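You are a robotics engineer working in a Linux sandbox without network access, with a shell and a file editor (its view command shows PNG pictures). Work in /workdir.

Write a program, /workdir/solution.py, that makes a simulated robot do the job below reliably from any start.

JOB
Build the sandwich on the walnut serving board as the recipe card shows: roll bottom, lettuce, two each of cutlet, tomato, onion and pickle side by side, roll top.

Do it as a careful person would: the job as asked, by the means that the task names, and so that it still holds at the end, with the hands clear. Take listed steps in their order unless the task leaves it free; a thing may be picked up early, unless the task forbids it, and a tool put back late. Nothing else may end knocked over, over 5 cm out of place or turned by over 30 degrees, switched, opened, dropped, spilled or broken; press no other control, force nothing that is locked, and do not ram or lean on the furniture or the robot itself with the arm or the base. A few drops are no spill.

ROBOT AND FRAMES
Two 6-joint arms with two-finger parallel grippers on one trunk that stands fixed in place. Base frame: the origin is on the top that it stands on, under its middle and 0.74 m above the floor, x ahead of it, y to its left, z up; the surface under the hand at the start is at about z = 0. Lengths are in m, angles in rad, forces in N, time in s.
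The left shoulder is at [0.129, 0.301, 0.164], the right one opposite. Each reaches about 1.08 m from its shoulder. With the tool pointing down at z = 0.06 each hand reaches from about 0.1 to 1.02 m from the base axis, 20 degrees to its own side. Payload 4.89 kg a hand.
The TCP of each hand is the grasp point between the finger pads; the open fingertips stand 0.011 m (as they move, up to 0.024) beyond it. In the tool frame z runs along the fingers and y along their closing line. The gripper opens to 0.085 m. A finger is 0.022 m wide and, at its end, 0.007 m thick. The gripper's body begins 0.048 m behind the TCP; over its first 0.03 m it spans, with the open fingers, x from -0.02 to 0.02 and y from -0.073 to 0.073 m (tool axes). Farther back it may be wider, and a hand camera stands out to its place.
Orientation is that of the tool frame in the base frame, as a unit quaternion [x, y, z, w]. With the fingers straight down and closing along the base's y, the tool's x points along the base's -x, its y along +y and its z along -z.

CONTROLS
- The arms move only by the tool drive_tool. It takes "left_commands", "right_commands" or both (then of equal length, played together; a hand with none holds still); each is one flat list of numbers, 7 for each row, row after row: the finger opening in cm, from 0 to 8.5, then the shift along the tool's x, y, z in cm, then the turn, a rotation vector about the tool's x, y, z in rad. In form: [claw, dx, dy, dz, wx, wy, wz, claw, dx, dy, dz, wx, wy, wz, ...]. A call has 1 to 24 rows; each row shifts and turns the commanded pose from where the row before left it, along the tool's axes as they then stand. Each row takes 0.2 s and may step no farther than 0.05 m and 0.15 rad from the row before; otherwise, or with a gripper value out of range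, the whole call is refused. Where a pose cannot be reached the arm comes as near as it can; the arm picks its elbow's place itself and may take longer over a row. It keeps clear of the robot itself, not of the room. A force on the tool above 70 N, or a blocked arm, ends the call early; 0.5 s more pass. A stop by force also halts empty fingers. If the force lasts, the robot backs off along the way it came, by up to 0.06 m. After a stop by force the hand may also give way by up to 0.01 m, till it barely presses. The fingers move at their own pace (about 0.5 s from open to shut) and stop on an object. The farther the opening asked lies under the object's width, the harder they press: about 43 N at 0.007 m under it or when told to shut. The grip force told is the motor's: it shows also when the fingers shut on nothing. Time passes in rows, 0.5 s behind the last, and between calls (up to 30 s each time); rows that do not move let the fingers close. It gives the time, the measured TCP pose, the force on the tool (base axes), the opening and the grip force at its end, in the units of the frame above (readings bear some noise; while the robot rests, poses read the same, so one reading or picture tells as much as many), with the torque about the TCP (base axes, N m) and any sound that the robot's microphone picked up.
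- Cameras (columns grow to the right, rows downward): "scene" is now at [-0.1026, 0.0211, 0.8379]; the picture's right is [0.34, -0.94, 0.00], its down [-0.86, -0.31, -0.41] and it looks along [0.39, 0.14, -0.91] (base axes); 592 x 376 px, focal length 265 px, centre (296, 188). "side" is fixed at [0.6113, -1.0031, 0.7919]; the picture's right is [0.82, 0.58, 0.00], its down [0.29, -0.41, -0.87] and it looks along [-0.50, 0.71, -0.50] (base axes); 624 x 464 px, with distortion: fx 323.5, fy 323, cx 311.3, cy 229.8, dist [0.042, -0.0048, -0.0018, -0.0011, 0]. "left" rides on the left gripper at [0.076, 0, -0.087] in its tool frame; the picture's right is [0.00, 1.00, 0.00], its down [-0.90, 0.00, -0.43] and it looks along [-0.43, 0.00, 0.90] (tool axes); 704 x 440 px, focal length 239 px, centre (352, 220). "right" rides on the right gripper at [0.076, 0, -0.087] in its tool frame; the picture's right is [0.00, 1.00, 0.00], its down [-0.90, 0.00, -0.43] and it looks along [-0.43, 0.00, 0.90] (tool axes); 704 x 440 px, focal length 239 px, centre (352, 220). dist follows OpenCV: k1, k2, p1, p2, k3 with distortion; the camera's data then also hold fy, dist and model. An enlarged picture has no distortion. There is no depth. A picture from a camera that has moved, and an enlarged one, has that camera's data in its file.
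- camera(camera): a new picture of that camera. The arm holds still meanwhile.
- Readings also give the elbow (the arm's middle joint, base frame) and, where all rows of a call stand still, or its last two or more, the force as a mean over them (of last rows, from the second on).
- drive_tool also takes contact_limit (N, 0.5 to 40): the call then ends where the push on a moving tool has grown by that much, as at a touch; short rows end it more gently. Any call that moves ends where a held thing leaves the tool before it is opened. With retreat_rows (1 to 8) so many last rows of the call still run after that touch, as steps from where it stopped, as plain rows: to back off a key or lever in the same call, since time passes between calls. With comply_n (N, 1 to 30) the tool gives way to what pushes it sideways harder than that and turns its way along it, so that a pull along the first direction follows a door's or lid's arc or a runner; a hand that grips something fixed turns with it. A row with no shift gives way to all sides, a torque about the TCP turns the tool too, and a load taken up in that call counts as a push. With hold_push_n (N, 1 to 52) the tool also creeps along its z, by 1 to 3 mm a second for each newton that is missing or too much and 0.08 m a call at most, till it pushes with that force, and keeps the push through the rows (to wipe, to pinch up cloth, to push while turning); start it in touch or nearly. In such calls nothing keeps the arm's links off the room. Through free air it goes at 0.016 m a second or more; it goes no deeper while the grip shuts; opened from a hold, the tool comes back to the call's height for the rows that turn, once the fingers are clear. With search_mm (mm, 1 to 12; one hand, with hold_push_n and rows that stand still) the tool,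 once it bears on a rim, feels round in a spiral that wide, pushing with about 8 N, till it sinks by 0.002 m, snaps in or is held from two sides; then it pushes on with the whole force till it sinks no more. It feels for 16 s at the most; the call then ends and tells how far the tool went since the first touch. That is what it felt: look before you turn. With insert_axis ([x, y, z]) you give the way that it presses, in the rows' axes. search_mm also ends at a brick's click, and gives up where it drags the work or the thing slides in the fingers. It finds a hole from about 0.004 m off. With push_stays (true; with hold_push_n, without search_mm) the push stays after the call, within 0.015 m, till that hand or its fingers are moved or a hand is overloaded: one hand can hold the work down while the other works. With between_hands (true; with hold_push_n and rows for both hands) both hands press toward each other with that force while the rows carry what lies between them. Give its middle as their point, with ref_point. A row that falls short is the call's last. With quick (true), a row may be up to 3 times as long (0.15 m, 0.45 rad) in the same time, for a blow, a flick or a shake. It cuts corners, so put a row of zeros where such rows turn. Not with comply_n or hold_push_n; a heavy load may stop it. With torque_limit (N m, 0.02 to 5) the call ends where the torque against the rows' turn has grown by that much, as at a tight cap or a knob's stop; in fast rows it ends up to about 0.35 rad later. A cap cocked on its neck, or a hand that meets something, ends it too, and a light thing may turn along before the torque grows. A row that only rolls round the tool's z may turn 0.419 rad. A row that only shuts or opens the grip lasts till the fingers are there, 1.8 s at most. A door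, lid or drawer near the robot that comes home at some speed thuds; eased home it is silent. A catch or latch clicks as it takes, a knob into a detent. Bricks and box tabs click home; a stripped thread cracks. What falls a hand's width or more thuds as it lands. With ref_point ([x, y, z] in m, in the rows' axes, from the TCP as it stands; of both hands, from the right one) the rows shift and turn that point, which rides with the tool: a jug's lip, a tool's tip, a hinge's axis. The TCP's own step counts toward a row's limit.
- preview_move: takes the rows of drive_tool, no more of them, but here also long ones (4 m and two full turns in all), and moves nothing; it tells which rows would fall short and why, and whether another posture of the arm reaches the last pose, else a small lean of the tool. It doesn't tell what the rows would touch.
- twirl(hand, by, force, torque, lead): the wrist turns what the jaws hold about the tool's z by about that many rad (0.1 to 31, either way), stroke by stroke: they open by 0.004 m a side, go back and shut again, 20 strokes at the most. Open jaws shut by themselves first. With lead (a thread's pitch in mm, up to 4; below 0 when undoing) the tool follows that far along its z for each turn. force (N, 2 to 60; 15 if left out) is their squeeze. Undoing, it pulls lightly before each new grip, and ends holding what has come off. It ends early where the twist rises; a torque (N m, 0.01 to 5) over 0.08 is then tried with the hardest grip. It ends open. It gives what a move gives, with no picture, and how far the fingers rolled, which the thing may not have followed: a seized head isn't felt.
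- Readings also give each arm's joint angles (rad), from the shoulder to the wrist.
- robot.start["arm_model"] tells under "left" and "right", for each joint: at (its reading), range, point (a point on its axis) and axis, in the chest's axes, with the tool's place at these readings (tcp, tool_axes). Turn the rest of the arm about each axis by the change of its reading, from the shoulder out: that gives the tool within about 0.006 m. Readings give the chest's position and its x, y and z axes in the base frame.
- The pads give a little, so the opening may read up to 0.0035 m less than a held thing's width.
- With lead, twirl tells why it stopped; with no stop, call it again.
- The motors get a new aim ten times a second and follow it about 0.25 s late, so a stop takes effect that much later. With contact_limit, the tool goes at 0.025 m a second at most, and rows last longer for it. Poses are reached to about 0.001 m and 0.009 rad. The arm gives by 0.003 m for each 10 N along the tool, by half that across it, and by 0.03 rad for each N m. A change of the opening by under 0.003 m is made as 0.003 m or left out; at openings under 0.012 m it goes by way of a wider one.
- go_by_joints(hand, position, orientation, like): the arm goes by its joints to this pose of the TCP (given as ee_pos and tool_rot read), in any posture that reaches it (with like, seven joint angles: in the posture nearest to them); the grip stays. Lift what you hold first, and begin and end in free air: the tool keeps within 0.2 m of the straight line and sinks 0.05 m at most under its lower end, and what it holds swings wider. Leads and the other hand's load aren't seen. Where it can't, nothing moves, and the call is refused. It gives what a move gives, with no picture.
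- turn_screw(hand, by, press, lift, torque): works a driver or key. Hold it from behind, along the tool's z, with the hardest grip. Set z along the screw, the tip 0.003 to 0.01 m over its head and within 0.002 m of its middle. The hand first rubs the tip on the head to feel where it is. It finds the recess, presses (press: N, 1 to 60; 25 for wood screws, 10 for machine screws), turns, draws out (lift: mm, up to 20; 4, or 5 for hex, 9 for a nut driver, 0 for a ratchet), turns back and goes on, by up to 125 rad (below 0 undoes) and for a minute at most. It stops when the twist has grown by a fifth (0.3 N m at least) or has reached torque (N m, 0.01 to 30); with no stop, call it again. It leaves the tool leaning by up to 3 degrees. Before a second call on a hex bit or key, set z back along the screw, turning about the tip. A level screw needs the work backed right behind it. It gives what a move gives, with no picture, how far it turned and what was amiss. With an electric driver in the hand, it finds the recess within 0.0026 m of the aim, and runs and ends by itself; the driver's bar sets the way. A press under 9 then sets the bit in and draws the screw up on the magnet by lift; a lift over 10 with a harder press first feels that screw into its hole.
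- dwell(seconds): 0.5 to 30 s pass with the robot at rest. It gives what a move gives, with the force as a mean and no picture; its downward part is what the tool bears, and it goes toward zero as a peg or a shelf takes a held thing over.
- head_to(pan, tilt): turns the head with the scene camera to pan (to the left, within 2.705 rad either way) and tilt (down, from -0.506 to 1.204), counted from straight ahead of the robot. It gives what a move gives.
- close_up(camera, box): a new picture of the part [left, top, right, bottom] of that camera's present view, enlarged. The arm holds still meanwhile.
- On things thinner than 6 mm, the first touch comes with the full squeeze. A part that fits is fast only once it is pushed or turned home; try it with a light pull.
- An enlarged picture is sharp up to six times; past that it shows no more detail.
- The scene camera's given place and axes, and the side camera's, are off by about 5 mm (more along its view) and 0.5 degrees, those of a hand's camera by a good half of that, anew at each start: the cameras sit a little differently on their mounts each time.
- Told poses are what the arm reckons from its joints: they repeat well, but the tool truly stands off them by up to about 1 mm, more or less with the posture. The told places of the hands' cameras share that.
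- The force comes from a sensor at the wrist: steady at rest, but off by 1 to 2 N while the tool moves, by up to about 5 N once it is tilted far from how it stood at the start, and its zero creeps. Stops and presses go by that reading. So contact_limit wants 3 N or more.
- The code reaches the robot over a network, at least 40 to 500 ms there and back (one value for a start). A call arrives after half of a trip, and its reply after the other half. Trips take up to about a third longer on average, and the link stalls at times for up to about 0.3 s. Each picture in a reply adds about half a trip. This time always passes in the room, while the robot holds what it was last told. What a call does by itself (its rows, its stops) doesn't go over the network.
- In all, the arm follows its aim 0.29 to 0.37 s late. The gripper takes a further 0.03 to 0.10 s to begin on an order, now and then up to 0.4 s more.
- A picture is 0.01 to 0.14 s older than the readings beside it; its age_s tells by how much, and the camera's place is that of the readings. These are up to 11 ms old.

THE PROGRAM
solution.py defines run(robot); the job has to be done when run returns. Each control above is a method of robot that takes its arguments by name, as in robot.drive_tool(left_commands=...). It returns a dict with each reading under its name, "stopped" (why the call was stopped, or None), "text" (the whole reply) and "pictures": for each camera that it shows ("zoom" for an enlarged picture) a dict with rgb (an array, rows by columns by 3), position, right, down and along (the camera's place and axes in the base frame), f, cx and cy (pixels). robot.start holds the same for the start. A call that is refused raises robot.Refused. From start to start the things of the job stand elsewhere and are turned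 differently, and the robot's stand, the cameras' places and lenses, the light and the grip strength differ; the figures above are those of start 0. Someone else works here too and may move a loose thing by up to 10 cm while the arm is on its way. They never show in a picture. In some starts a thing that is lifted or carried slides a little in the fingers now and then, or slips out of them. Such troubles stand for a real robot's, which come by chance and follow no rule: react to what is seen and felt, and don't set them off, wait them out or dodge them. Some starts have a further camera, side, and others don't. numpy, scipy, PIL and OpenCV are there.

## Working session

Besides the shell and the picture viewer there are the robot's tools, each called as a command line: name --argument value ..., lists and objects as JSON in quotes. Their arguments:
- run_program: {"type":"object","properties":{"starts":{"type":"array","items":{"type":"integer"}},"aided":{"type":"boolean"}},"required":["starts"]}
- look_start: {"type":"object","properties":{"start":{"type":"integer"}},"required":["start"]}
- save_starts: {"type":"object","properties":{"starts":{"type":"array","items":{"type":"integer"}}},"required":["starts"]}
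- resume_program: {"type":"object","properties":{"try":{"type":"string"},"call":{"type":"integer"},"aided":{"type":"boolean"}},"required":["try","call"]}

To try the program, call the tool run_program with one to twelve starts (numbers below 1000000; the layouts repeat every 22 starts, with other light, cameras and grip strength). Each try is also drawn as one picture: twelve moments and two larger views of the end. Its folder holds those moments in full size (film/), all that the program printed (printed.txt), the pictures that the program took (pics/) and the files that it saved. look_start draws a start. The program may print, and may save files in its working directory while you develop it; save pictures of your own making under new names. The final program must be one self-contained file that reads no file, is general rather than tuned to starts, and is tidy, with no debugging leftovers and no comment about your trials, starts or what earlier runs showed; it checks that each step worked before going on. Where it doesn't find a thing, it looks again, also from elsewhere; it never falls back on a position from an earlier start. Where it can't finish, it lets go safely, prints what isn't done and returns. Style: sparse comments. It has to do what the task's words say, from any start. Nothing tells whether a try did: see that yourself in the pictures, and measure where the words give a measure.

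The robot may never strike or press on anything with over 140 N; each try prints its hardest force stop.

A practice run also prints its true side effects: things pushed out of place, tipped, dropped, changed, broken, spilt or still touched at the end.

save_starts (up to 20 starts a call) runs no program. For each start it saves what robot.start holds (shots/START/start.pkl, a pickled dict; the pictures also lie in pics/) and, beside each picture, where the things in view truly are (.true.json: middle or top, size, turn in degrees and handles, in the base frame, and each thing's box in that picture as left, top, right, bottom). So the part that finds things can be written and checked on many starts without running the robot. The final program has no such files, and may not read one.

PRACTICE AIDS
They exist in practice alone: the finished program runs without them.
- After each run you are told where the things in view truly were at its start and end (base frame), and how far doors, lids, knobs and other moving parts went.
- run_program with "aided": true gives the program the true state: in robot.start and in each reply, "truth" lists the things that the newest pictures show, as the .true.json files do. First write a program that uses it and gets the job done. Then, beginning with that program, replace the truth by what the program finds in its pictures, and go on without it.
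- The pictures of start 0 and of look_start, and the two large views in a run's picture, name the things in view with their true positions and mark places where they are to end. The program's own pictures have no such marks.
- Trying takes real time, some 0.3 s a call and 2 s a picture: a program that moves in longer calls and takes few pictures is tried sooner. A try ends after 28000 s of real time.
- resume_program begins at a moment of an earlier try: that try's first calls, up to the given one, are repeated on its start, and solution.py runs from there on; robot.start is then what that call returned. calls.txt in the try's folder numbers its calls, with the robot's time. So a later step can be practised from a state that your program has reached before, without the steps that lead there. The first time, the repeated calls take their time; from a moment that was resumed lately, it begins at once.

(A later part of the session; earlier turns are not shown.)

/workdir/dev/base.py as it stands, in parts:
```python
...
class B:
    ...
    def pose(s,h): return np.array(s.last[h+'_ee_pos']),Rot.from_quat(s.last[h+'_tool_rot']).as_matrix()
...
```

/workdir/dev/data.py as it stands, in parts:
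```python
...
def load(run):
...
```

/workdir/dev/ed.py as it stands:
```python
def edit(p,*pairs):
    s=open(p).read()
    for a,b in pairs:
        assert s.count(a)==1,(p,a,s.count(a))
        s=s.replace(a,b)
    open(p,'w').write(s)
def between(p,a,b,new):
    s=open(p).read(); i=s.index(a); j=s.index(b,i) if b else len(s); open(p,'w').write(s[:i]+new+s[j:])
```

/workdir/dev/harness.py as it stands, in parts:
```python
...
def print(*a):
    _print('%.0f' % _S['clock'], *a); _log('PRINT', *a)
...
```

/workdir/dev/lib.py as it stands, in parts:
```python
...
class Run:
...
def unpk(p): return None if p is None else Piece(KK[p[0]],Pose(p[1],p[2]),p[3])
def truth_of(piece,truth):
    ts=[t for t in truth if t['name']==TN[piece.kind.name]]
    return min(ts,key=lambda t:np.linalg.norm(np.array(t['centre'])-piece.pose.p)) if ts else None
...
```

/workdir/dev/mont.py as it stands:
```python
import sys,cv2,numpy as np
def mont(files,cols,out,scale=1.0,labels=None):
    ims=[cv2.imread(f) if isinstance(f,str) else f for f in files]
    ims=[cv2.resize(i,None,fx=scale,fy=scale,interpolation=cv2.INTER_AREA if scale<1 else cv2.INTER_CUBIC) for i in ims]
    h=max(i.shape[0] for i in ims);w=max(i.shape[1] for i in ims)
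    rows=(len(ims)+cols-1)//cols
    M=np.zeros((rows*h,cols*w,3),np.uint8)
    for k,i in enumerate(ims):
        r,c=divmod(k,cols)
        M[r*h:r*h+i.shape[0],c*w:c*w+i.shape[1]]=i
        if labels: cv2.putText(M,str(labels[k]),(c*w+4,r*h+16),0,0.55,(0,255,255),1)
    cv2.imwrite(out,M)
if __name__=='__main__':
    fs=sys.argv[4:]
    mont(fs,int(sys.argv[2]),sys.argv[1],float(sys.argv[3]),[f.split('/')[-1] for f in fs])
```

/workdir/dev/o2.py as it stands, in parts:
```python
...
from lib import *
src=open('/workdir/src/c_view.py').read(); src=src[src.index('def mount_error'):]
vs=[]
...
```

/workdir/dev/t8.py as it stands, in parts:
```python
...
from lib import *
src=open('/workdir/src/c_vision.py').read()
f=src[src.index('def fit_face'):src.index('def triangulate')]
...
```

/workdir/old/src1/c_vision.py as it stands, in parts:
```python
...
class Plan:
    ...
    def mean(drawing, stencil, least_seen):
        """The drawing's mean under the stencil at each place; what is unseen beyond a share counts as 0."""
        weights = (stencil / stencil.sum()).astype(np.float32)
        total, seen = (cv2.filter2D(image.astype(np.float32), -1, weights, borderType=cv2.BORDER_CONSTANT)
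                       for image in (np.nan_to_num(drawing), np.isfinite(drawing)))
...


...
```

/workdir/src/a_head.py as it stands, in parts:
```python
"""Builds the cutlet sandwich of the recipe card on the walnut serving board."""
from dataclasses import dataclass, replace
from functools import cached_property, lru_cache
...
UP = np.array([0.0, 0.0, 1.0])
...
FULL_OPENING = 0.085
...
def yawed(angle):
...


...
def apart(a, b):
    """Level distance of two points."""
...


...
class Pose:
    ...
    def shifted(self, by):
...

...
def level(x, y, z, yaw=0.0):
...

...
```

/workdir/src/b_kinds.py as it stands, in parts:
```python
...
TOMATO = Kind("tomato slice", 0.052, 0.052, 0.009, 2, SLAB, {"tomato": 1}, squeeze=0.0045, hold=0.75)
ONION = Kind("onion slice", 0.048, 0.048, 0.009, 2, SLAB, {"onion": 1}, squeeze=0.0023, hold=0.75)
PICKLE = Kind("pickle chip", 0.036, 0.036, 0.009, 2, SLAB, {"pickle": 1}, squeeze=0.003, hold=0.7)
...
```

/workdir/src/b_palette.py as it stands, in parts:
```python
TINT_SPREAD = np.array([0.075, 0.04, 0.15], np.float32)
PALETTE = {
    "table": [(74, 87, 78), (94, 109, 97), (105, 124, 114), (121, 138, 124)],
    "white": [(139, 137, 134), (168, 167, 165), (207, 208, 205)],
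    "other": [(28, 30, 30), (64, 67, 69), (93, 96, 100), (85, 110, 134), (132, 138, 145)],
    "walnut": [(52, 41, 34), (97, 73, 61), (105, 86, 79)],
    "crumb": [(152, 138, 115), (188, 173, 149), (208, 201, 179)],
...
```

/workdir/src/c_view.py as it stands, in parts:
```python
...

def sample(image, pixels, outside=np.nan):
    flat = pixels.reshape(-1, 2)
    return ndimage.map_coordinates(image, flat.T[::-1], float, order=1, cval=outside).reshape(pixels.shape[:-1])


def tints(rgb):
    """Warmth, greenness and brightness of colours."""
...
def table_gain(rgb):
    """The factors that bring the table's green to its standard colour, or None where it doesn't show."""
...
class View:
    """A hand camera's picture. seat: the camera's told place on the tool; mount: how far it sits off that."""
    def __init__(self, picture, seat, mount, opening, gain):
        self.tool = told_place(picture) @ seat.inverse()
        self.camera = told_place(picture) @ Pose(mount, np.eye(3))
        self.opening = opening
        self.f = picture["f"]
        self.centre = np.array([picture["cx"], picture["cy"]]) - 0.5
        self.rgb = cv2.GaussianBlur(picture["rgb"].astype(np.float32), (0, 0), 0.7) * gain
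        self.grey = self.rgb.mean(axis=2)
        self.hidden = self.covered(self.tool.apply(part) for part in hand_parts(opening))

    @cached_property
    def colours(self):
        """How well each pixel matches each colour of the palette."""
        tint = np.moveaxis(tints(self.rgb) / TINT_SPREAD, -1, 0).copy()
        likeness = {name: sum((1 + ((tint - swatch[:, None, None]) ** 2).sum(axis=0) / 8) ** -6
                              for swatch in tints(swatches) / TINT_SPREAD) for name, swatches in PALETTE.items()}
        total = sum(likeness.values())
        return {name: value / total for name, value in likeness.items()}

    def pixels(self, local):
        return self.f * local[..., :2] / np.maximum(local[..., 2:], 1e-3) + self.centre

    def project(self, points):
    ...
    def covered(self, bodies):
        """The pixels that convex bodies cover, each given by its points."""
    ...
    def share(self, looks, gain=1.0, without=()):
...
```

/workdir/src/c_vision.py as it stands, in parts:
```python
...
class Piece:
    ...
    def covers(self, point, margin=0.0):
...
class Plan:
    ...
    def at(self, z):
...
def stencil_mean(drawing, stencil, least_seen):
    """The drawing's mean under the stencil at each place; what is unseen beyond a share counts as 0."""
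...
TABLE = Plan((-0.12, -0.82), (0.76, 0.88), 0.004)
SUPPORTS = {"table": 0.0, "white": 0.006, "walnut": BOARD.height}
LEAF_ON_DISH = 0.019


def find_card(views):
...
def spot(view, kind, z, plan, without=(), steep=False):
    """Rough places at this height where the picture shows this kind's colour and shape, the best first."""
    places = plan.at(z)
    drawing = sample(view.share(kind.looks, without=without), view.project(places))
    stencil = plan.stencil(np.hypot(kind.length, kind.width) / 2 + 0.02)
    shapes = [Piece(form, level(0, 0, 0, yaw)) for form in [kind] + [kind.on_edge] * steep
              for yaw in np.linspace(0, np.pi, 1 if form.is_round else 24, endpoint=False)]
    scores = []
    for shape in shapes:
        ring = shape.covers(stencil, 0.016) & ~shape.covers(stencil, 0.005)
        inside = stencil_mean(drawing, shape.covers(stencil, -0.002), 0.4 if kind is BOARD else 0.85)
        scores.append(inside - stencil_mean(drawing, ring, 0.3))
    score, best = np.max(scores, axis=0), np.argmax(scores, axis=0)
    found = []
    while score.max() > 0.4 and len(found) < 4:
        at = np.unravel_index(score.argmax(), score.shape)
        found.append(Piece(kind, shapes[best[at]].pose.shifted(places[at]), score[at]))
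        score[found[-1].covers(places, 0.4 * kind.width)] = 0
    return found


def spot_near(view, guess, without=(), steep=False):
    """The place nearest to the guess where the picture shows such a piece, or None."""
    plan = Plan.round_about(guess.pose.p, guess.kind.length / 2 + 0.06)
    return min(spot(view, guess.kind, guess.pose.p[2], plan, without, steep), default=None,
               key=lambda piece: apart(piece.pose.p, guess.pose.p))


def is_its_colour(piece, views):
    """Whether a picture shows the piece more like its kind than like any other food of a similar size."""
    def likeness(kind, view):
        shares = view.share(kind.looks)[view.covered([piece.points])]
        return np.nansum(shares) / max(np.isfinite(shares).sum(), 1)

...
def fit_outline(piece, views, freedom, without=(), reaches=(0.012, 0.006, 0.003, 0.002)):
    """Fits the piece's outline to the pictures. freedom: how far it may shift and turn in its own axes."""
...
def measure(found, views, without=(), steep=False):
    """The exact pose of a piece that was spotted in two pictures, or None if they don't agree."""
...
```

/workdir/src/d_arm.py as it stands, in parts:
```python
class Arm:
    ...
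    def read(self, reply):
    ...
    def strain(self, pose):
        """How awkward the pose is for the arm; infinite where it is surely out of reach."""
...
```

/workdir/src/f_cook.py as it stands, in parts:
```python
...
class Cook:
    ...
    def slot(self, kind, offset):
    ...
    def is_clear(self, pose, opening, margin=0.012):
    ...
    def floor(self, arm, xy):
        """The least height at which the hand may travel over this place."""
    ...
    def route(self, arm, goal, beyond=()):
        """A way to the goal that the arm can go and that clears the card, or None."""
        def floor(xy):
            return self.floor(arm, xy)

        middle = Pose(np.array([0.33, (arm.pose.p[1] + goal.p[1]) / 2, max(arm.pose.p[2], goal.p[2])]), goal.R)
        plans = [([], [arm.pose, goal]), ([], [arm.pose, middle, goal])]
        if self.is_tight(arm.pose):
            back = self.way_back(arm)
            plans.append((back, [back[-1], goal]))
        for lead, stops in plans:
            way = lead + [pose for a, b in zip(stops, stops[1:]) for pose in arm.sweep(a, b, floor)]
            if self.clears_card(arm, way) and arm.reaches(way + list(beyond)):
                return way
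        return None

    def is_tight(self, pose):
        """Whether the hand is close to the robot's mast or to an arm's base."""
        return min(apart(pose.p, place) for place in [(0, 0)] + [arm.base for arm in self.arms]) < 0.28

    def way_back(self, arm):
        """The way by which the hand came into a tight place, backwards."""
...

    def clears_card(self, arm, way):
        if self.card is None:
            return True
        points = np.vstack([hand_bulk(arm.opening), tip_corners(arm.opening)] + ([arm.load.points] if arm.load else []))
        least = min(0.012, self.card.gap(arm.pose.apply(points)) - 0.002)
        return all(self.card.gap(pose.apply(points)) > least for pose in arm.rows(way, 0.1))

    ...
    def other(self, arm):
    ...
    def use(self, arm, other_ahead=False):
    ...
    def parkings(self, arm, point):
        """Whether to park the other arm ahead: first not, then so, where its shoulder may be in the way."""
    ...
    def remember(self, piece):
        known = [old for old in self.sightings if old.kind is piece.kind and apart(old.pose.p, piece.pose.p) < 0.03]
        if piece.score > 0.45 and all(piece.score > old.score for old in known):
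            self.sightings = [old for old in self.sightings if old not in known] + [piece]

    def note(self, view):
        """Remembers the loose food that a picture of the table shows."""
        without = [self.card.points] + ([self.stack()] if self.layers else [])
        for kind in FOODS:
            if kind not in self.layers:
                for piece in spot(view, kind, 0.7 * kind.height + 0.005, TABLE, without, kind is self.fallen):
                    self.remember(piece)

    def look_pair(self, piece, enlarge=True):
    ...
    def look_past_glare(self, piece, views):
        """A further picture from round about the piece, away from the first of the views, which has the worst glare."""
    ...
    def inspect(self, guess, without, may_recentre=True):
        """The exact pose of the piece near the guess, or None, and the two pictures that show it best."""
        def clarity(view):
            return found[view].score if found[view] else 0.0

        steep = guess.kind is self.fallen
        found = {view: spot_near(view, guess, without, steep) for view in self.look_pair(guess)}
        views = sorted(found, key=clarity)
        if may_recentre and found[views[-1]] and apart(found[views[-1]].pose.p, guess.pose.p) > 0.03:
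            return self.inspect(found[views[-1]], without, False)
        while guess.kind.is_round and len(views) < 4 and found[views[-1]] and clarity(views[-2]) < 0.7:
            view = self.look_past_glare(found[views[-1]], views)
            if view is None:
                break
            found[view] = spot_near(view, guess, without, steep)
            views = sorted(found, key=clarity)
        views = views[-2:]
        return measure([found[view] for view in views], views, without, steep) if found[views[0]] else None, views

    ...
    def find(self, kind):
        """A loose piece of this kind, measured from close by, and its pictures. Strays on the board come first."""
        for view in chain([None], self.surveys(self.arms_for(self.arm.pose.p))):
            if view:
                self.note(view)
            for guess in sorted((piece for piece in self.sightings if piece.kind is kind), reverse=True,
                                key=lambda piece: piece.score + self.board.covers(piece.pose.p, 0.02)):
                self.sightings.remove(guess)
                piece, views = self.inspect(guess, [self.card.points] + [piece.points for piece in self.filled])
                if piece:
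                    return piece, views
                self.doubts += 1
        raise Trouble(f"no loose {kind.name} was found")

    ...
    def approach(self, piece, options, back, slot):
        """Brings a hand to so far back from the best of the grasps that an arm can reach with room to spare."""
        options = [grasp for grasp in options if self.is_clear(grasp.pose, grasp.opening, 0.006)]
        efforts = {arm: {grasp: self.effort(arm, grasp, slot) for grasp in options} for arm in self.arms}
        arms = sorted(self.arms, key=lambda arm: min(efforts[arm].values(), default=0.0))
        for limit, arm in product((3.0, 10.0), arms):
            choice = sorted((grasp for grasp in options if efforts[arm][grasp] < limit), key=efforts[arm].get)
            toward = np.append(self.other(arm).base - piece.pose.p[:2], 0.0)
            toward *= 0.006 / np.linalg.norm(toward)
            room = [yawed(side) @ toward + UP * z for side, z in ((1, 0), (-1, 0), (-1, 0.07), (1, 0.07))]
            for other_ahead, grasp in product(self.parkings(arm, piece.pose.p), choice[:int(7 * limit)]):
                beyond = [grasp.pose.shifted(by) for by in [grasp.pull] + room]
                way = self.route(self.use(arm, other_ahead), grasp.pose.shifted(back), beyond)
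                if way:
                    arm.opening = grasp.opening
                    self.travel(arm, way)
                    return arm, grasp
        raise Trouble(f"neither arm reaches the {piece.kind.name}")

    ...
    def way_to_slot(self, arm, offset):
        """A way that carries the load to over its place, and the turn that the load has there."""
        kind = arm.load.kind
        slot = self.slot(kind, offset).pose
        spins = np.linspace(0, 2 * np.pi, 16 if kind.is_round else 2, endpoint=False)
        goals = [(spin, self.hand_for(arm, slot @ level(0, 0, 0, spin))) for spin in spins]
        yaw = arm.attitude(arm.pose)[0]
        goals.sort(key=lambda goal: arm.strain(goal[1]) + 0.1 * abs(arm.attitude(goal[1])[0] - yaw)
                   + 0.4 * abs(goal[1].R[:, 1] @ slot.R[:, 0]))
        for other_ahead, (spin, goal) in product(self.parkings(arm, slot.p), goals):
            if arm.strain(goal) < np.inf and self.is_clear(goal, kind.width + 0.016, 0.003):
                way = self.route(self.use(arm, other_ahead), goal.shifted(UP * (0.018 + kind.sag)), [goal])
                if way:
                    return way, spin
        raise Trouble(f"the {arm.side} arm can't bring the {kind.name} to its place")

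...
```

```bash
cd /workdir; cat > dev/cl.py <<'EOF'
import sys; sys.path.insert(0,'/workdir/dev')
from lib import *
SEAT=Pose(*list(Run('/workdir/runs/047_start19').V.values())[0]['seat'])
def pic(f):
    c=json.load(open(f[:-4]+'.json')); p={k:(np.array(v) if isinstance(v,list) else v) for k,v in c.items()}
    p['rgb']=cv2.imread(f)[:,:,::-1].copy(); return p
def cview(f,gain=None,opening=FULL_OPENING):
    p=pic(f); g=table_gain(p['rgb']) if gain is None else gain
    v=View(p,SEAT,np.zeros(3),opening,np.ones(3,np.float32) if g is None else g); v.gain=g; v.raw=p['rgb']; return v
EOF
cat > dev/t14.py <<'EOF'
from cl import *
d='/workdir/runs/048_start135/pics/'
P=np.array([0.19,-0.422,0.009]); ims=[]
for f in ('010_right','349_right','371_right'):
    v=cview(d+f+'.png'); u,w=v.project(P).astype(int)
    m=v.covered([Piece(ONION,level(0.19,-0.422,0.0045)).points*1.0])
    m=ndimage.binary_erosion(m,iterations=3)
    print(f,v.gain,'raw',np.median(v.raw[m],axis=0),'rgb',np.median(v.rgb[m],axis=0).round(),{k:round(float(c[m].mean()),2) for k,c in v.colours.items() if c[m].mean()>.03})
    print([(p.pose.p.round(3),round(p.score,2)) for p in spot(v,ONION,0.011,TABLE)])
    ims.append(cv2.resize(np.pad(v.raw,((40,40),(40,40),(0,0)))[w:w+80,u:u+80,::-1],None,fx=5,fy=5,interpolation=cv2.INTER_CUBIC))
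for f in ('306_right','307_zoom','310_right','311_zoom','317_right','318_zoom','324_right','325_zoom'):
    if 'zoom' in f: ims.append(cv2.resize(cv2.imread(d+f+'.png'),(640,400)))
mont(ims,3,'/workdir/dev/m1.png',0.8)
EOF
cd dev; python3 t14.py
```

```text
010_right [0.63870966 0.64772725 0.6477987 ] raw [255. 254. 255.] rgb [162. 163. 164.] {'table': 0.1, 'white': 0.64, 'other': 0.22}
[]
349_right [0.7122302 0.7169811 0.7202797] raw [255. 248. 254.] rgb [178. 176. 180.] {'table': 0.1, 'white': 0.64, 'other': 0.15, 'onion': 0.09}
[(array([0.36 , 0.124, 0.011]), np.float32(0.45))]
371_right [0.76744187 0.7755102  0.78625953] raw [255. 252. 255.] rgb [191. 189. 196.] {'table': 0.04, 'white': 0.64, 'other': 0.07, 'onion': 0.23}
[]
```

View /workdir/dev/m1.png

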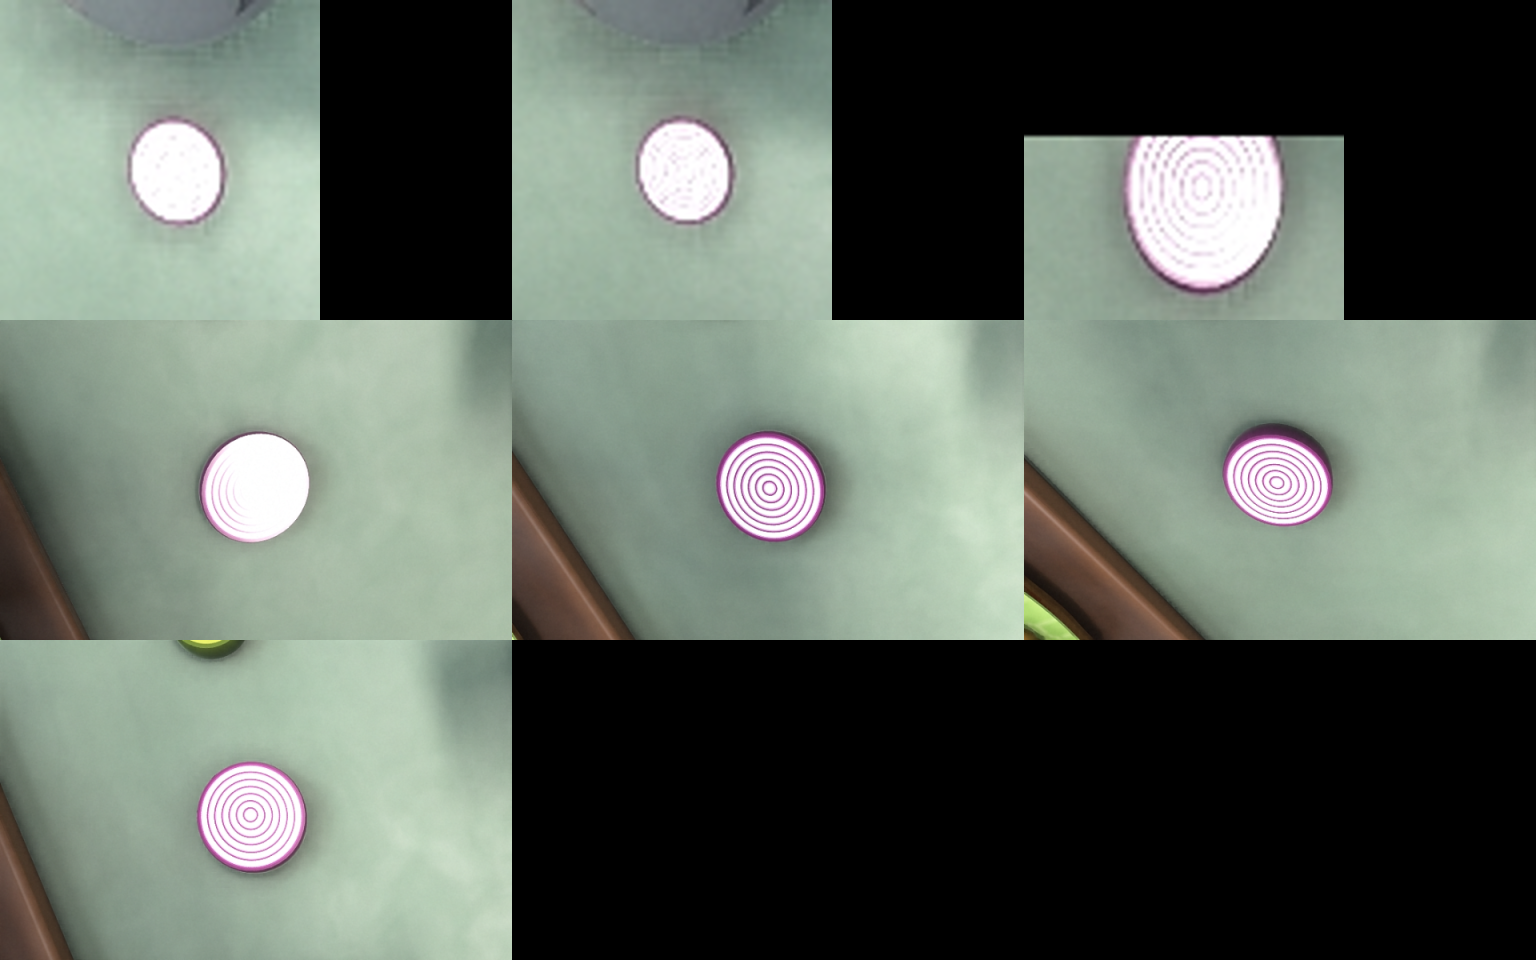

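```bash
cd /workdir; python3 - <<'EOF'
exec(open('dev/ed.py').read())
edit('src/c_view.py',
("""def sample(image, pixels, outside=np.nan):
    flat = pixels.reshape(-1, 2)
    return ndimage.map_coordinates(image, flat.T[::-1], float, order=1, cval=outside).reshape(pixels.shape[:-1])
""","""def sample(image, pixels, outside=np.nan, order=1):
    flat = pixels.reshape(-1, 2)
    return ndimage.map_coordinates(image, flat.T[::-1], float, order=order, cval=outside).reshape(pixels.shape[:-1])
"""),
("""        self.grey = self.rgb.mean(axis=2)
""","""        self.grey = self.rgb.mean(axis=2)
        self.glare = (self.rgb / gain).mean(axis=2) > 225
"""))
edit('src/c_vision.py',
('''def spot_near(view''','''def glints(view, kind, z, without=()):
    """Places of glaring patches of about this kind's size, which may be slices that have lost their colour."""
    patches, _ = ndimage.label(view.glare & ~view.covered(without))
    labels = sample(patches, view.project(TABLE.at(z)), 0, order=0).astype(int)
    found = []
    for label in np.unique(labels[labels > 0]):
        cells = TABLE.xy[labels == label]
        if len(cells) > 0.2 * (kind.width / TABLE.cell) ** 2 and np.ptp(cells, axis=0).max() < kind.width + 0.008:
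            found.append(Piece(kind, level(*cells.mean(axis=0), z), FAINT))
    return found


def spot_near(view'''),
("LEAF_ON_DISH = 0.019\n","LEAF_ON_DISH = 0.019\nFAINT = 0.45            # the least score of a sighting that is worth a closer look\n"))
edit('src/f_cook.py',
("if piece.score > 0.45 and all(","if piece.score >= FAINT and all("),
("""                for piece in spot(view, kind, 0.7 * kind.height + 0.005, TABLE, without, kind is self.fallen):
                    self.remember(piece)
""","""                z = 0.7 * kind.height + 0.005
                found = spot(view, kind, z, TABLE, without, kind is self.fallen)
                for piece in found + (glints(view, kind, z, without) if kind.is_round else []):
                    self.remember(piece)
"""),
("""        while guess.kind.is_round and len(views) < 4 and found[views[-1]] and clarity(views[-2]) < 0.7:
            view = self.look_past_glare(found[views[-1]], views)
""","""        while guess.kind.is_round and len(views) < 4 and clarity(views[-2]) < 0.7:
            view = self.look_past_glare(found[views[-1]] or guess, views)
"""),
("""                piece, views = self.inspect(guess, [self.card.points] + [piece.points for piece in self.filled])
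                if piece:
                    return piece, views
""","""                with suppress(Trouble):
                    piece, views = self.inspect(guess, [self.card.points] + [piece.points for piece in self.filled])
                    if piece:
                        return piece, views
"""),
("""            toward = np.append(self.other(arm).base - piece.pose.p[:2], 0.0)
            toward *= 0.006 / np.linalg.norm(toward)
            room = [yawed(side) @ toward + UP * z for side, z in ((1, 0), (-1, 0), (-1, 0.07), (1, 0.07))]
""",""),
("""                beyond = [grasp.pose.shifted(by) for by in [grasp.pull] + room]
""","""                beyond = [grasp.pose.shifted(grasp.pull), *self.room_round(arm, grasp.pose)]
"""),
("""    def is_tight(self, pose):
""",'''    def room_round(self, arm, pose):
        """Poses beside and over this one that the hand reaches only if the other arm leaves it room."""
        toward = np.append(self.other(arm).base - pose.p[:2], 0.0)
        toward *= 0.006 / np.linalg.norm(toward)
        return [pose.shifted(yawed(side) @ toward + UP * z) for side, z in ((1, 0), (-1, 0), (-1, 0.07), (1, 0.07))]

    def is_tight(self, pose):
'''),
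("""            back = self.way_back(arm)
            plans.append((back, [back[-1], goal]))
""","""            plans += [(out, [out[-1], goal]) for out in (self.way_back(arm), self.way_aside(arm))]
"""),
("""    def clears_card(self, arm, way):
""",'''    def way_aside(self, arm):
        """A way out of a tight place that slants up toward the middle of the table."""
        out = np.array([0.4, 0.0]) - arm.pose.p[:2]
        xy = arm.pose.p[:2] + 0.06 * out / np.linalg.norm(out)
        return [Pose(np.array([*xy, max(arm.pose.p[2], self.floor(arm, xy))]), arm.pose.R)]

    def clears_card(self, arm, way):
'''),
("""        for other_ahead, (spin, goal) in product(self.parkings(arm, slot.p), goals):
            if arm.strain(goal) < np.inf and self.is_clear(goal, kind.width + 0.016, 0.003):
                way = self.route(self.use(arm, other_ahead), goal.shifted(UP * (0.018 + kind.sag)), [goal])
""","""        for roomy, other_ahead, (spin, goal) in product((True, False), self.parkings(arm, slot.p), goals):
            if arm.strain(goal) < np.inf and self.is_clear(goal, kind.width + 0.016, 0.003):
                beyond = [goal, *self.room_round(arm, goal)] if roomy else [goal]
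                way = self.route(self.use(arm, other_ahead), goal.shifted(UP * (0.018 + kind.sag)), beyond)
"""))
edit('src/a_head.py',("from dataclasses","from contextlib import suppress\nfrom dataclasses"))
EOF
cat > dev/t15.py <<'EOF'
from cl import *
import collections
from multiprocessing import Pool
def job(run):
    try: R=Run(run)
    except Exception: return []
    out=[]
    for n in (1,2):
        if n not in R.V or not R.V[n]['truth']: continue
        v0=R.V[n]; p=R.pic(n); g0=table_gain(p['rgb'])
        if g0 is None: continue
        for target in (None,0.75,0.65,0.55):
            q=dict(p); s=1 if target is None else g0.mean()/target
            q['rgb']=np.clip(p['rgb']*s,0,255).astype(np.uint8); g=table_gain(q['rgb'])
            v=View(q,Pose(*v0['seat']),v0['mount'],v0['opening'],g if g is not None else g0/s)
            for k in (TOMATO,ONION,PICKLE):
                z=0.7*k.height+.005; a=[x for x in spot(v,k,z,TABLE) if x.score>=FAINT]; b=glints(v,k,z)
                ts=[t for t in v0['truth'] if t['name']==TN[k.name]]
                for t in ts:
                    out.append((run,n,target,k.name,t['centre'],any(apart(x.pose.p,t['centre'])<.02 for x in a),any(apart(x.pose.p,t['centre'])<.02 for x in b)))
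                out.append((run,n,target,'false '+k.name,None,0,sum(all(apart(x.pose.p,t['centre'])>.02 for t in ts) for x in b)))
    return out
runs=sorted(glob.glob('/workdir/runs/0[234]*_start*/log.pkl')); seen={}
for r in runs: seen[r.split('_start')[1].split('/')[0]]=os.path.dirname(r)
full=[]
for s in seen:
    for r in runs[::-1]:
        if r.split('_start')[1].split('/')[0]==s and 'find call' in open(r[:-3]+'txt').read()[:6000] and 'roll bottom' in open(r[:-3]+'txt').read()[:6000]: full.append(os.path.dirname(r)); break
print(len(full), os.cpu_count())
with Pool(6) as P: res=sum(P.map(job,full),[])
pickle.dump(res,open('/workdir/dev/t15.pkl','wb'))
base={(r[0],r[1],r[3],tuple(r[4])) for r in res if r[2] is None and r[4] and (r[5] or r[6])}
for target in (None,0.75,0.65,0.55):
    for k in (TOMATO,ONION,PICKLE):
        rs=[r for r in res if r[2]==target and r[3]==k.name and (r[0],r[1],r[3],tuple(r[4])) in base]
        fs=[r[6] for r in res if r[2]==target and r[3]=='false '+k.name]
        print(target,k.name,len(rs),'colour',sum(r[5] for r in rs),'either',sum(r[5] or r[6] for r in rs),'missed on mat',sum(not(r[5] or r[6]) and r[4][2]>.007 for r in rs),'false/view %.2f'%np.mean(fs))
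EOF
cd dev; time OMP_NUM_THREADS=1 python3 t15.py
```

```text
29 2
None tomato slice 106 colour 106 either 106 missed on mat 0 false/view 0.64
None onion slice 101 colour 92 either 101 missed on mat 0 false/view 0.05
None pickle chip 99 colour 99 either 99 missed on mat 0 false/view 0.68
0.75 tomato slice 106 colour 104 either 105 missed on mat 0 false/view 1.80
0.75 onion slice 101 colour 65 either 98 missed on mat 3 false/view 0.25
0.75 pickle chip 99 colour 97 either 97 missed on mat 0 false/view 1.98
0.65 tomato slice 106 colour 96 either 98 missed on mat 1 false/view 1.88
0.65 onion slice 101 colour 3 either 85 missed on mat 16 false/view 0.64
0.65 pickle chip 99 colour 96 either 96 missed on mat 0 false/view 3.05
0.55 tomato slice 106 colour 57 either 59 missed on mat 19 false/view 3.30
0.55 onion slice 101 colour 0 either 73 missed on mat 21 false/view 2.52
0.55 pickle chip 99 colour 85 either 91 missed on mat 3 false/view 3.55
real	0m21.816s
user	0m38.428s
sys	0m2.526s
```

```bash
cd /workdir/dev; cat > t16.py <<'EOF'
from cl import *
G={}
for d in sorted(glob.glob('/workdir/runs/0*_start*/pics')+glob.glob('/workdir/shots/*/pics')):
    s=int(d.split('/')[-2].split('start')[-1])
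    if s in G or not os.path.exists(d+'/000_left.png'): continue
    g=[table_gain(cv2.imread(d+'/000_%s.png'%c)[:,:,::-1].copy()) for c in('left','right')]
    G[s]=[None if x is None else round(float(x.mean()),2) for x in g]
print(len(G)); print(sorted(G.items(),key=lambda kv:min(x or 1 for x in kv[1])))
EOF
python3 t16.py
```

```text
56
[(26, [0.88, 0.69]), (135, [0.71, 0.79]), (1, [0.91, 0.72]), (111, [0.83, 0.73]), (11, [0.74, 0.89]), (12, [0.99, 0.76]), (156, [0.76, 0.82]), (39, [0.93, 0.85]), (5, [0.95, 0.86]), (139, [0.93, 0.87]), (25, [0.88, 0.89]), (4, [1.18, 0.88]), (28, [1.33, 0.91]), (125, [0.91, 1.05]), (9, [0.98, 0.92]), (50, [1.0, 0.92]), (61, [1.2, 0.94]), (144, [0.94, 1.3]), (153, [1.16, 0.96]), (137, [1.0, 0.97]), (41, [0.98, 0.98]), (7, [1.1, 0.99]), (34, [1.22, 0.99]), (138, [1.18, 1.0]), (20, [1.01, 1.07]), (3, [1.18, 1.01]), (64, [1.04, 1.01]), (122, [1.01, 1.06]), (134, [1.01, 1.48]), (15, [1.03, 1.16]), (18, [1.03, 1.05]), (136, [1.13, 1.03]), (13, [1.14, 1.04]), (47, [1.05, 1.36]), (151, [1.05, 1.17]), (6, [1.31, 1.06]), (17, [1.09, 1.07]), (24, [1.1, 1.08]), (2, [1.2, 1.09]), (8, [1.1, 1.32]), (22, [1.45, 1.1]), (42, [1.23, 1.1]), (10, [1.11, 1.16]), (110, [1.28, 1.11]), (36, [1.16, 1.22]), (0, [1.41, 1.2]), (147, [1.38, 1.21]), (14, [1.45, 1.23]), (149, [1.41, 1.23]), (152, [1.39, 1.24]), (21, [1.31, 1.3]), (19, [1.31, 1.31]), (86, [1.43, 1.32]), (108, [1.38, 1.36]), (16, [1.42, 1.39]), (130, [1.39, 1.45])]
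```

```bash
cd /workdir/dev; cat > t17.py <<'EOF'
from cl import *
from multiprocessing import Pool
def bright(R,n,s):
    v0=R.V[n]; p=R.pic(n); p['rgb']=np.clip(p['rgb']*s,0,255).astype(np.uint8)
    v=View(p,Pose(*v0['seat']),v0['mount'],v0['opening'],v0['gain']/s); v.truth=v0['truth']; v.raw=p['rgb']; return v
def job(run):
    R=Run(run); out=[]
    for e in R.events:
        k=KK[e['piece'][0]]
        if k.name not in KINDS or not e['r'] or e['r'][3]<.7 or e['who'] not in('inspect','pick','check_layer'): continue
        if e['who']=='inspect' and e['f']!='measure': continue
        r=unpk(e['r']); t=truth_of(r,R.V[e['views'][0]]['truth'] or [])
        if not t or apart(t['centre'],r.pose.p)>.005: continue
        for target in TARGETS:
            s=1 if target is None else max(1,R.V[e['views'][0]]['gain'].mean()/target)
            vs=[bright(R,n,s) for n in e['views']]
            if e['who']=='inspect':
                f=[spot_near(v,r) for v in vs]; m=measure(f,vs) if all(f) else None
                out.append((k.name,'inspect'+('mat' if t['centre'][2]>.007 else ''),target,m is not None,m and apart(m.pose.p,t['centre']),m and m.pose.p[2]-t['centre'][2],run,e['views']))
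            else:
                m=fit_outline(unpk(e['piece']),vs,*e['a'],**e['k'])
                ok=m.score>(.4 if e['who']=='pick' else .5) and (e['who']=='pick' or is_its_colour(m,vs))
                out.append((k.name,e['who'],target,ok,apart(m.pose.p,t['centre']),m.pose.p[2]-t['centre'][2],run,e['views']))
    return out
KINDS=[KK[k].name for k in KK if k.split()[0] in sys.argv[1:]]; TARGETS=(None,.75,.65)
full=sorted({r[0] for r in pickle.load(open('t15.pkl','rb'))})
with Pool(2) as P: res=sum(P.map(job,full),[])
pickle.dump(res,open('t17.pkl','wb'))
for k in KINDS:
  for who in('inspect','inspectmat','pick','check_layer'):
    for target in TARGETS:
        rs=[r for r in res if r[:3]==(k,who,target)]; ok=[r for r in rs if r[3]]
        if rs: print(k,who,target,len(ok),'/',len(rs),'xy p50/max %.1f %.1f z max %.1f'%tuple(1000*np.array([np.median([r[4] for r in ok] or [0]),max([r[4] for r in ok] or [0]),max([abs(r[5]) for r in ok] or [0])])))
EOF
time OMP_NUM_THREADS=1 python3 t17.py onion
```

```text
onion slice inspect None 35 / 35 xy p50/max 0.9 2.6 z max 0.5
onion slice inspect 0.75 34 / 35 xy p50/max 0.9 2.6 z max 0.5
onion slice inspect 0.65 26 / 35 xy p50/max 0.9 2.6 z max 0.5
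onion slice inspectmat None 18 / 18 xy p50/max 1.0 2.0 z max 1.5
onion slice inspectmat 0.75 14 / 18 xy p50/max 1.0 2.0 z max 1.5
onion slice inspectmat 0.65 12 / 18 xy p50/max 0.9 2.0 z max 3.5
onion slice pick None 52 / 52 xy p50/max 0.8 2.2 z max 1.5
onion slice pick 0.75 52 / 52 xy p50/max 0.7 2.2 z max 1.5
onion slice pick 0.65 52 / 52 xy p50/max 0.7 2.2 z max 1.5
onion slice check_layer None 63 / 63 xy p50/max 1.1 2.1 z max 3.2
onion slice check_layer 0.75 63 / 63 xy p50/max 1.1 2.0 z max 3.4
onion slice check_layer 0.65 38 / 63 xy p50/max 1.2 1.9 z max 3.5
real	1m52.479s
user	3m18.232s
sys	0m2.816s
```

```bash
cd /workdir; python3 - <<'EOF'
exec(open('dev/ed.py').read())
edit('src/c_vision.py',
("""    drawing = sample(view.share(kind.looks, without=without), view.project(places))
""","""    share, pixels = view.share(kind.looks, without=without), view.project(places)
    drawing = sample(share, pixels)
    face = sample(share + GLARE * view.glare * (1 - share), pixels) if kind.is_round else drawing
"""),
("inside = stencil_mean(drawing, shape.covers(stencil, -0.002)","inside = stencil_mean(face, shape.covers(stencil, -0.002)"),
("""        shares = view.share(kind.looks)[view.covered([piece.points])]
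""","""        shares = view.share(kind.looks)[view.covered([piece.points]) & ~view.glare]
"""),
("FAINT = 0.45 ","GLARE = 0.35            # how much a spot that is too bright to show a colour speaks for a slice\nFAINT = 0.45 "))
EOF
cd dev; sed -i 's/^base=.*/base={(r[0],r[1],r[3],tuple(r[4])) for r in res if r[2] is None and r[4] and (r[5] or r[6])}/; s/sum(all(apart(x.pose.p,t\[.centre.\])>.02 for t in ts) for x in b)/sum(all(apart(x.pose.p,t["centre"])>.02 for t in ts) for x in b)+100*sum(all(apart(x.pose.p,t["centre"])>.02 for t in ts) for x in a)/; s/Pool(6)/Pool(2)/' t15.py; sed -i "s/'false\/view %.2f'%np.mean(fs)/'false glints %.2f colour %.2f'%(np.mean(np.array(fs)%100),np.mean(np.array(fs)\/\/100))/" t15.py; OMP_NUM_THREADS=1 python3 t15.py; OMP_NUM_THREADS=1 python3 t17.py onion
```

```text
29 2
None tomato slice 106 colour 106 either 106 missed on mat 0 false glints 0.64 colour 0.46
None onion slice 101 colour 98 either 101 missed on mat 0 false glints 0.05 colour 0.11
None pickle chip 99 colour 99 either 99 missed on mat 0 false glints 0.68 colour 0.07
0.75 tomato slice 106 colour 105 either 105 missed on mat 0 false glints 1.80 colour 0.43
0.75 onion slice 101 colour 92 either 100 missed on mat 1 false glints 0.25 colour 0.11
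0.75 pickle chip 99 colour 99 either 99 missed on mat 0 false glints 1.98 colour 0.18
0.65 tomato slice 106 colour 97 either 99 missed on mat 0 false glints 1.88 colour 0.62
0.65 onion slice 101 colour 45 either 90 missed on mat 11 false glints 0.64 colour 0.14
0.65 pickle chip 99 colour 97 either 97 missed on mat 0 false glints 3.05 colour 0.89
0.55 tomato slice 106 colour 57 either 59 missed on mat 19 false glints 3.30 colour 0.91
0.55 onion slice 101 colour 23 either 82 missed on mat 15 false glints 2.52 colour 0.14
0.55 pickle chip 99 colour 91 either 93 missed on mat 1 false glints 3.55 colour 1.73
onion slice inspect None 35 / 35 xy p50/max 0.9 2.6 z max 0.5
onion slice inspect 0.75 35 / 35 xy p50/max 0.9 2.6 z max 0.5
onion slice inspect 0.65 35 / 35 xy p50/max 0.9 2.6 z max 0.5
onion slice inspectmat None 18 / 18 xy p50/max 1.0 2.0 z max 1.5
onion slice inspectmat 0.75 18 / 18 xy p50/max 1.0 2.0 z max 1.5
onion slice inspectmat 0.65 18 / 18 xy p50/max 1.0 2.0 z max 1.5
onion slice pick None 52 / 52 xy p50/max 0.8 2.2 z max 1.5
onion slice pick 0.75 52 / 52 xy p50/max 0.7 2.2 z max 1.5
onion slice pick 0.65 52 / 52 xy p50/max 0.7 2.2 z max 1.5
onion slice check_layer None 63 / 63 xy p50/max 1.1 2.1 z max 3.2
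onion slice check_layer 0.75 63 / 63 xy p50/max 1.1 2.0 z max 3.4
onion slice check_layer 0.65 63 / 63 xy p50/max 1.1 2.0 z max 3.5
```

```bash
cd /workdir/dev; cat > t18.py <<'EOF'
from cl import *
res=pickle.load(open('t15.pkl','rb'))
base={(r[0],r[1],r[3],tuple(r[4])) for r in res if r[2] is None and r[4] and (r[5] or r[6])}
ims=[]
for r in res:
    if r[2]==0.65 and r[4] and not(r[5] or r[6]) and (r[0],r[1],r[3],tuple(r[4])) in base:
        R=Run(r[0]); n=r[1]; v0=R.V[n]; q=R.pic(n); s=table_gain(q['rgb']).mean()/.65
        q['rgb']=np.clip(q['rgb']*s,0,255).astype(np.uint8); v=View(q,Pose(*v0['seat']),v0['mount'],v0['opening'],table_gain(q['rgb']))
        k=KK[r[3]]; a=[round(float(x.score),2) for x in spot(v,k,0.7*k.height+.005,TABLE) if apart(x.pose.p,r[4])<.02]
        print(r[0][-12:],n,r[3],r[4],a)
        u,w=v.project(np.array(r[4])).astype(int)
        c=np.pad(q['rgb'],((30,30),(30,30),(0,0)))[w:w+60,u:u+60,::-1]; sh=np.pad(np.nan_to_num(v.share(k.looks)),30)[w:w+60,u:u+60]
        ims.append(cv2.resize(np.hstack([c,np.dstack([sh*255]*3).astype(np.uint8)]),None,fx=3,fy=3,interpolation=cv2.INTER_NEAREST))
mont(ims,4,'m1.png')
EOF
python3 t18.py
```

```text
/047_start15 1 onion slice [0.338, -0.175, 0.011] []
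/047_start15 2 onion slice [0.338, -0.175, 0.011] [0.44]
/036_start18 2 tomato slice [0.07, -0.181, 0.005] []
/047_start19 1 onion slice [0.171, -0.141, 0.011] []
/036_start21 2 tomato slice [0.112, -0.018, 0.005] []
/025_start36 1 tomato slice [0.126, -0.169, 0.005] []
/025_start36 1 onion slice [0.198, -0.326, 0.009] []
/020_start47 1 pickle chip [0.148, -0.213, 0.005] [0.42]
/036_start10 1 onion slice [0.31, -0.185, 0.011] [0.41]
/036_start11 1 tomato slice [0.223, -0.064, 0.005] [0.41]
s/030_start0 1 pickle chip [0.118, -0.171, 0.005] []
s/030_start0 2 onion slice [0.284, -0.033, 0.011] [0.43]
s/030_start2 2 onion slice [0.315, -0.077, 0.011] [0.43]
s/030_start5 1 tomato slice [0.149, -0.188, 0.005] []
s/030_start5 1 tomato slice [0.118, -0.053, 0.005] []
s/030_start5 1 onion slice [0.333, -0.186, 0.011] []
s/030_start5 2 onion slice [0.333, -0.186, 0.011] [0.41]
s/047_start9 1 onion slice [0.337, -0.262, 0.011] []
s/047_start9 2 onion slice [0.337, -0.262, 0.011] [0.44]
/047_start14 1 tomato slice [0.126, -0.169, 0.005] []
```

View /workdir/dev/m1.png

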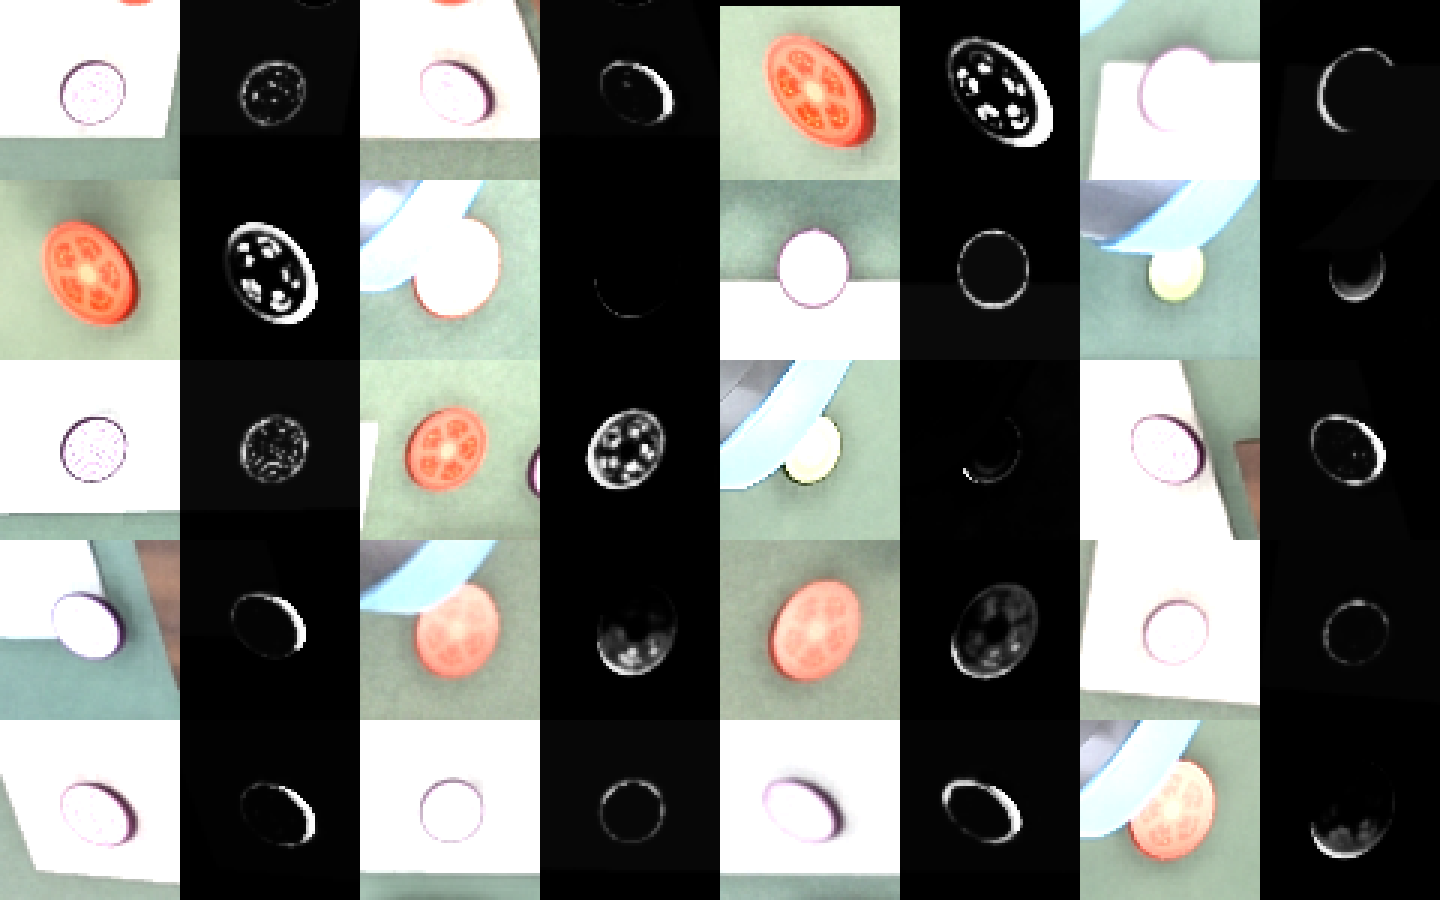

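```bash
cd /workdir; python3 - <<'EOF'
exec(open('dev/ed.py').read())
edit('src/c_vision.py',
("""    share, pixels = view.share(kind.looks, without=without), view.project(places)
    drawing = sample(share, pixels)
    face = sample(share + GLARE * view.glare * (1 - share), pixels) if kind.is_round else drawing
""","""    share, pixels = view.share(kind.looks, without=without), view.project(places)
    drawing = sample(share, pixels)
    face = sample(view.through_glare(share), pixels) if kind.is_round else drawing
"""),
("GLARE = 0.35            # how much a spot that is too bright to show a colour speaks for a slice\n",""))
edit('src/c_view.py',
("""        self.glare = (self.rgb / gain).mean(axis=2) > 225
""","""        self.white = 255 * gain
        self.glare = (self.rgb / self.white).mean(axis=2) > 0.88
"""),
("""        likeness = {name: sum((1 + ((tint - swatch[:, None, None]) ** 2).sum(axis=0) / 8) ** -6
                              for swatch in tints(swatches) / TINT_SPREAD) for name, swatches in PALETTE.items()}
""","""        likeness = {name: sum((1 + ((tint - swatch[:, None, None]) ** 2).sum(axis=0) / 8) ** -6
                              for swatch in tints(self.clipped(swatches)) / TINT_SPREAD)
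                    for name, swatches in PALETTE.items()}
"""),
("""    def pixels(self, local):
""",'''    def clipped(self, swatches):
        """The strong colours as this camera clips them, the pale ones as they are."""
        return [np.minimum(swatch, self.white) if min(swatch / self.white) < 0.8 else swatch for swatch in swatches]

    def through_glare(self, share):
        """The share with the glaring pixels guessed from those beside them."""
        return np.maximum(share, self.glare * np.maximum(0.35, ndimage.maximum_filter(np.nan_to_num(share), 5)))

    def pixels(self, local):
'''))
EOF
cd dev; sed -i 's/for k in (TOMATO,ONION,PICKLE):/for k in FOODS:/; s/b=glints(v,k,z)/b=glints(v,k,z) if k.is_round else []/; s/(None,0.75,0.65,0.55)/(None,0.75,0.62)/' t15.py; OMP_NUM_THREADS=1 python3 t15.py
```

```text
29 2
None roll bottom 38 colour 38 either 38 missed on mat 0 false glints 0.00 colour 0.57
None roll top 34 colour 34 either 34 missed on mat 0 false glints 0.00 colour 0.68
None lettuce leaf 56 colour 56 either 56 missed on mat 0 false glints 0.00 colour 0.00
None cutlet 112 colour 112 either 112 missed on mat 0 false glints 0.00 colour 0.14
None tomato slice 106 colour 106 either 106 missed on mat 0 false glints 0.68 colour 0.50
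None onion slice 101 colour 99 either 101 missed on mat 0 false glints 0.09 colour 0.11
None pickle chip 99 colour 99 either 99 missed on mat 0 false glints 0.73 colour 0.07
0.75 roll bottom 38 colour 38 either 38 missed on mat 0 false glints 0.00 colour 0.64
0.75 roll top 34 colour 34 either 34 missed on mat 0 false glints 0.00 colour 0.59
0.75 lettuce leaf 56 colour 56 either 56 missed on mat 0 false glints 0.00 colour 0.00
0.75 cutlet 112 colour 112 either 112 missed on mat 0 false glints 0.00 colour 0.12
0.75 tomato slice 106 colour 105 either 105 missed on mat 0 false glints 1.80 colour 0.62
0.75 onion slice 101 colour 98 either 101 missed on mat 0 false glints 0.23 colour 0.11
0.75 pickle chip 99 colour 99 either 99 missed on mat 0 false glints 1.89 colour 0.12
0.62 roll bottom 38 colour 32 either 32 missed on mat 6 false glints 0.00 colour 0.52
0.62 roll top 34 colour 34 either 34 missed on mat 0 false glints 0.00 colour 0.39
0.62 lettuce leaf 56 colour 55 either 55 missed on mat 1 false glints 0.00 colour 0.00
0.62 cutlet 112 colour 112 either 112 missed on mat 0 false glints 0.00 colour 0.12
0.62 tomato slice 106 colour 103 either 103 missed on mat 0 false glints 2.25 colour 0.91
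0.62 onion slice 101 colour 66 either 96 missed on mat 5 false glints 1.18 colour 0.16
0.62 pickle chip 99 colour 94 either 95 missed on mat 1 false glints 3.57 colour 0.38
```

```bash
cd /workdir/dev; sed -i 's/TARGETS=(None,.75,.65)/TARGETS=(None,.64)/' t17.py; time OMP_NUM_THREADS=1 timeout 570 python3 t17.py onion tomato pickle
```

```text
tomato slice inspect None 22 / 22 xy p50/max 1.2 2.1 z max 0.5
tomato slice inspect 0.64 22 / 22 xy p50/max 1.1 2.0 z max 0.5
tomato slice inspectmat None 29 / 29 xy p50/max 1.1 2.0 z max 1.0
tomato slice inspectmat 0.64 29 / 29 xy p50/max 1.2 2.0 z max 1.1
tomato slice pick None 47 / 47 xy p50/max 0.6 1.8 z max 1.2
tomato slice pick 0.64 47 / 47 xy p50/max 0.7 1.7 z max 1.1
tomato slice check_layer None 62 / 62 xy p50/max 1.1 2.6 z max 4.1
tomato slice check_layer 0.64 62 / 62 xy p50/max 1.0 2.5 z max 3.2
onion slice inspect None 35 / 35 xy p50/max 0.9 2.6 z max 0.5
onion slice inspect 0.64 35 / 35 xy p50/max 0.9 2.6 z max 0.5
onion slice inspectmat None 18 / 18 xy p50/max 1.0 2.0 z max 1.5
onion slice inspectmat 0.64 18 / 18 xy p50/max 1.0 2.0 z max 1.5
onion slice pick None 52 / 52 xy p50/max 0.8 2.2 z max 1.5
onion slice pick 0.64 52 / 52 xy p50/max 0.7 2.2 z max 1.5
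onion slice check_layer None 63 / 63 xy p50/max 1.1 2.1 z max 3.1
onion slice check_layer 0.64 63 / 63 xy p50/max 1.1 2.0 z max 3.6
pickle chip inspect None 31 / 31 xy p50/max 1.2 2.2 z max 3.3
pickle chip inspect 0.64 29 / 31 xy p50/max 1.2 2.3 z max 0.5
pickle chip inspectmat None 23 / 23 xy p50/max 1.1 2.2 z max 0.9
pickle chip inspectmat 0.64 23 / 23 xy p50/max 1.2 2.2 z max 1.4
pickle chip pick None 51 / 51 xy p50/max 1.0 3.1 z max 3.4
pickle chip pick 0.64 48 / 51 xy p50/max 0.9 3.1 z max 3.4
pickle chip check_layer None 62 / 62 xy p50/max 1.3 2.2 z max 4.0
pickle chip check_layer 0.64 62 / 62 xy p50/max 1.3 2.3 z max 6.7
real	4m29.592s
user	7m46.952s
sys	0m5.523s
```

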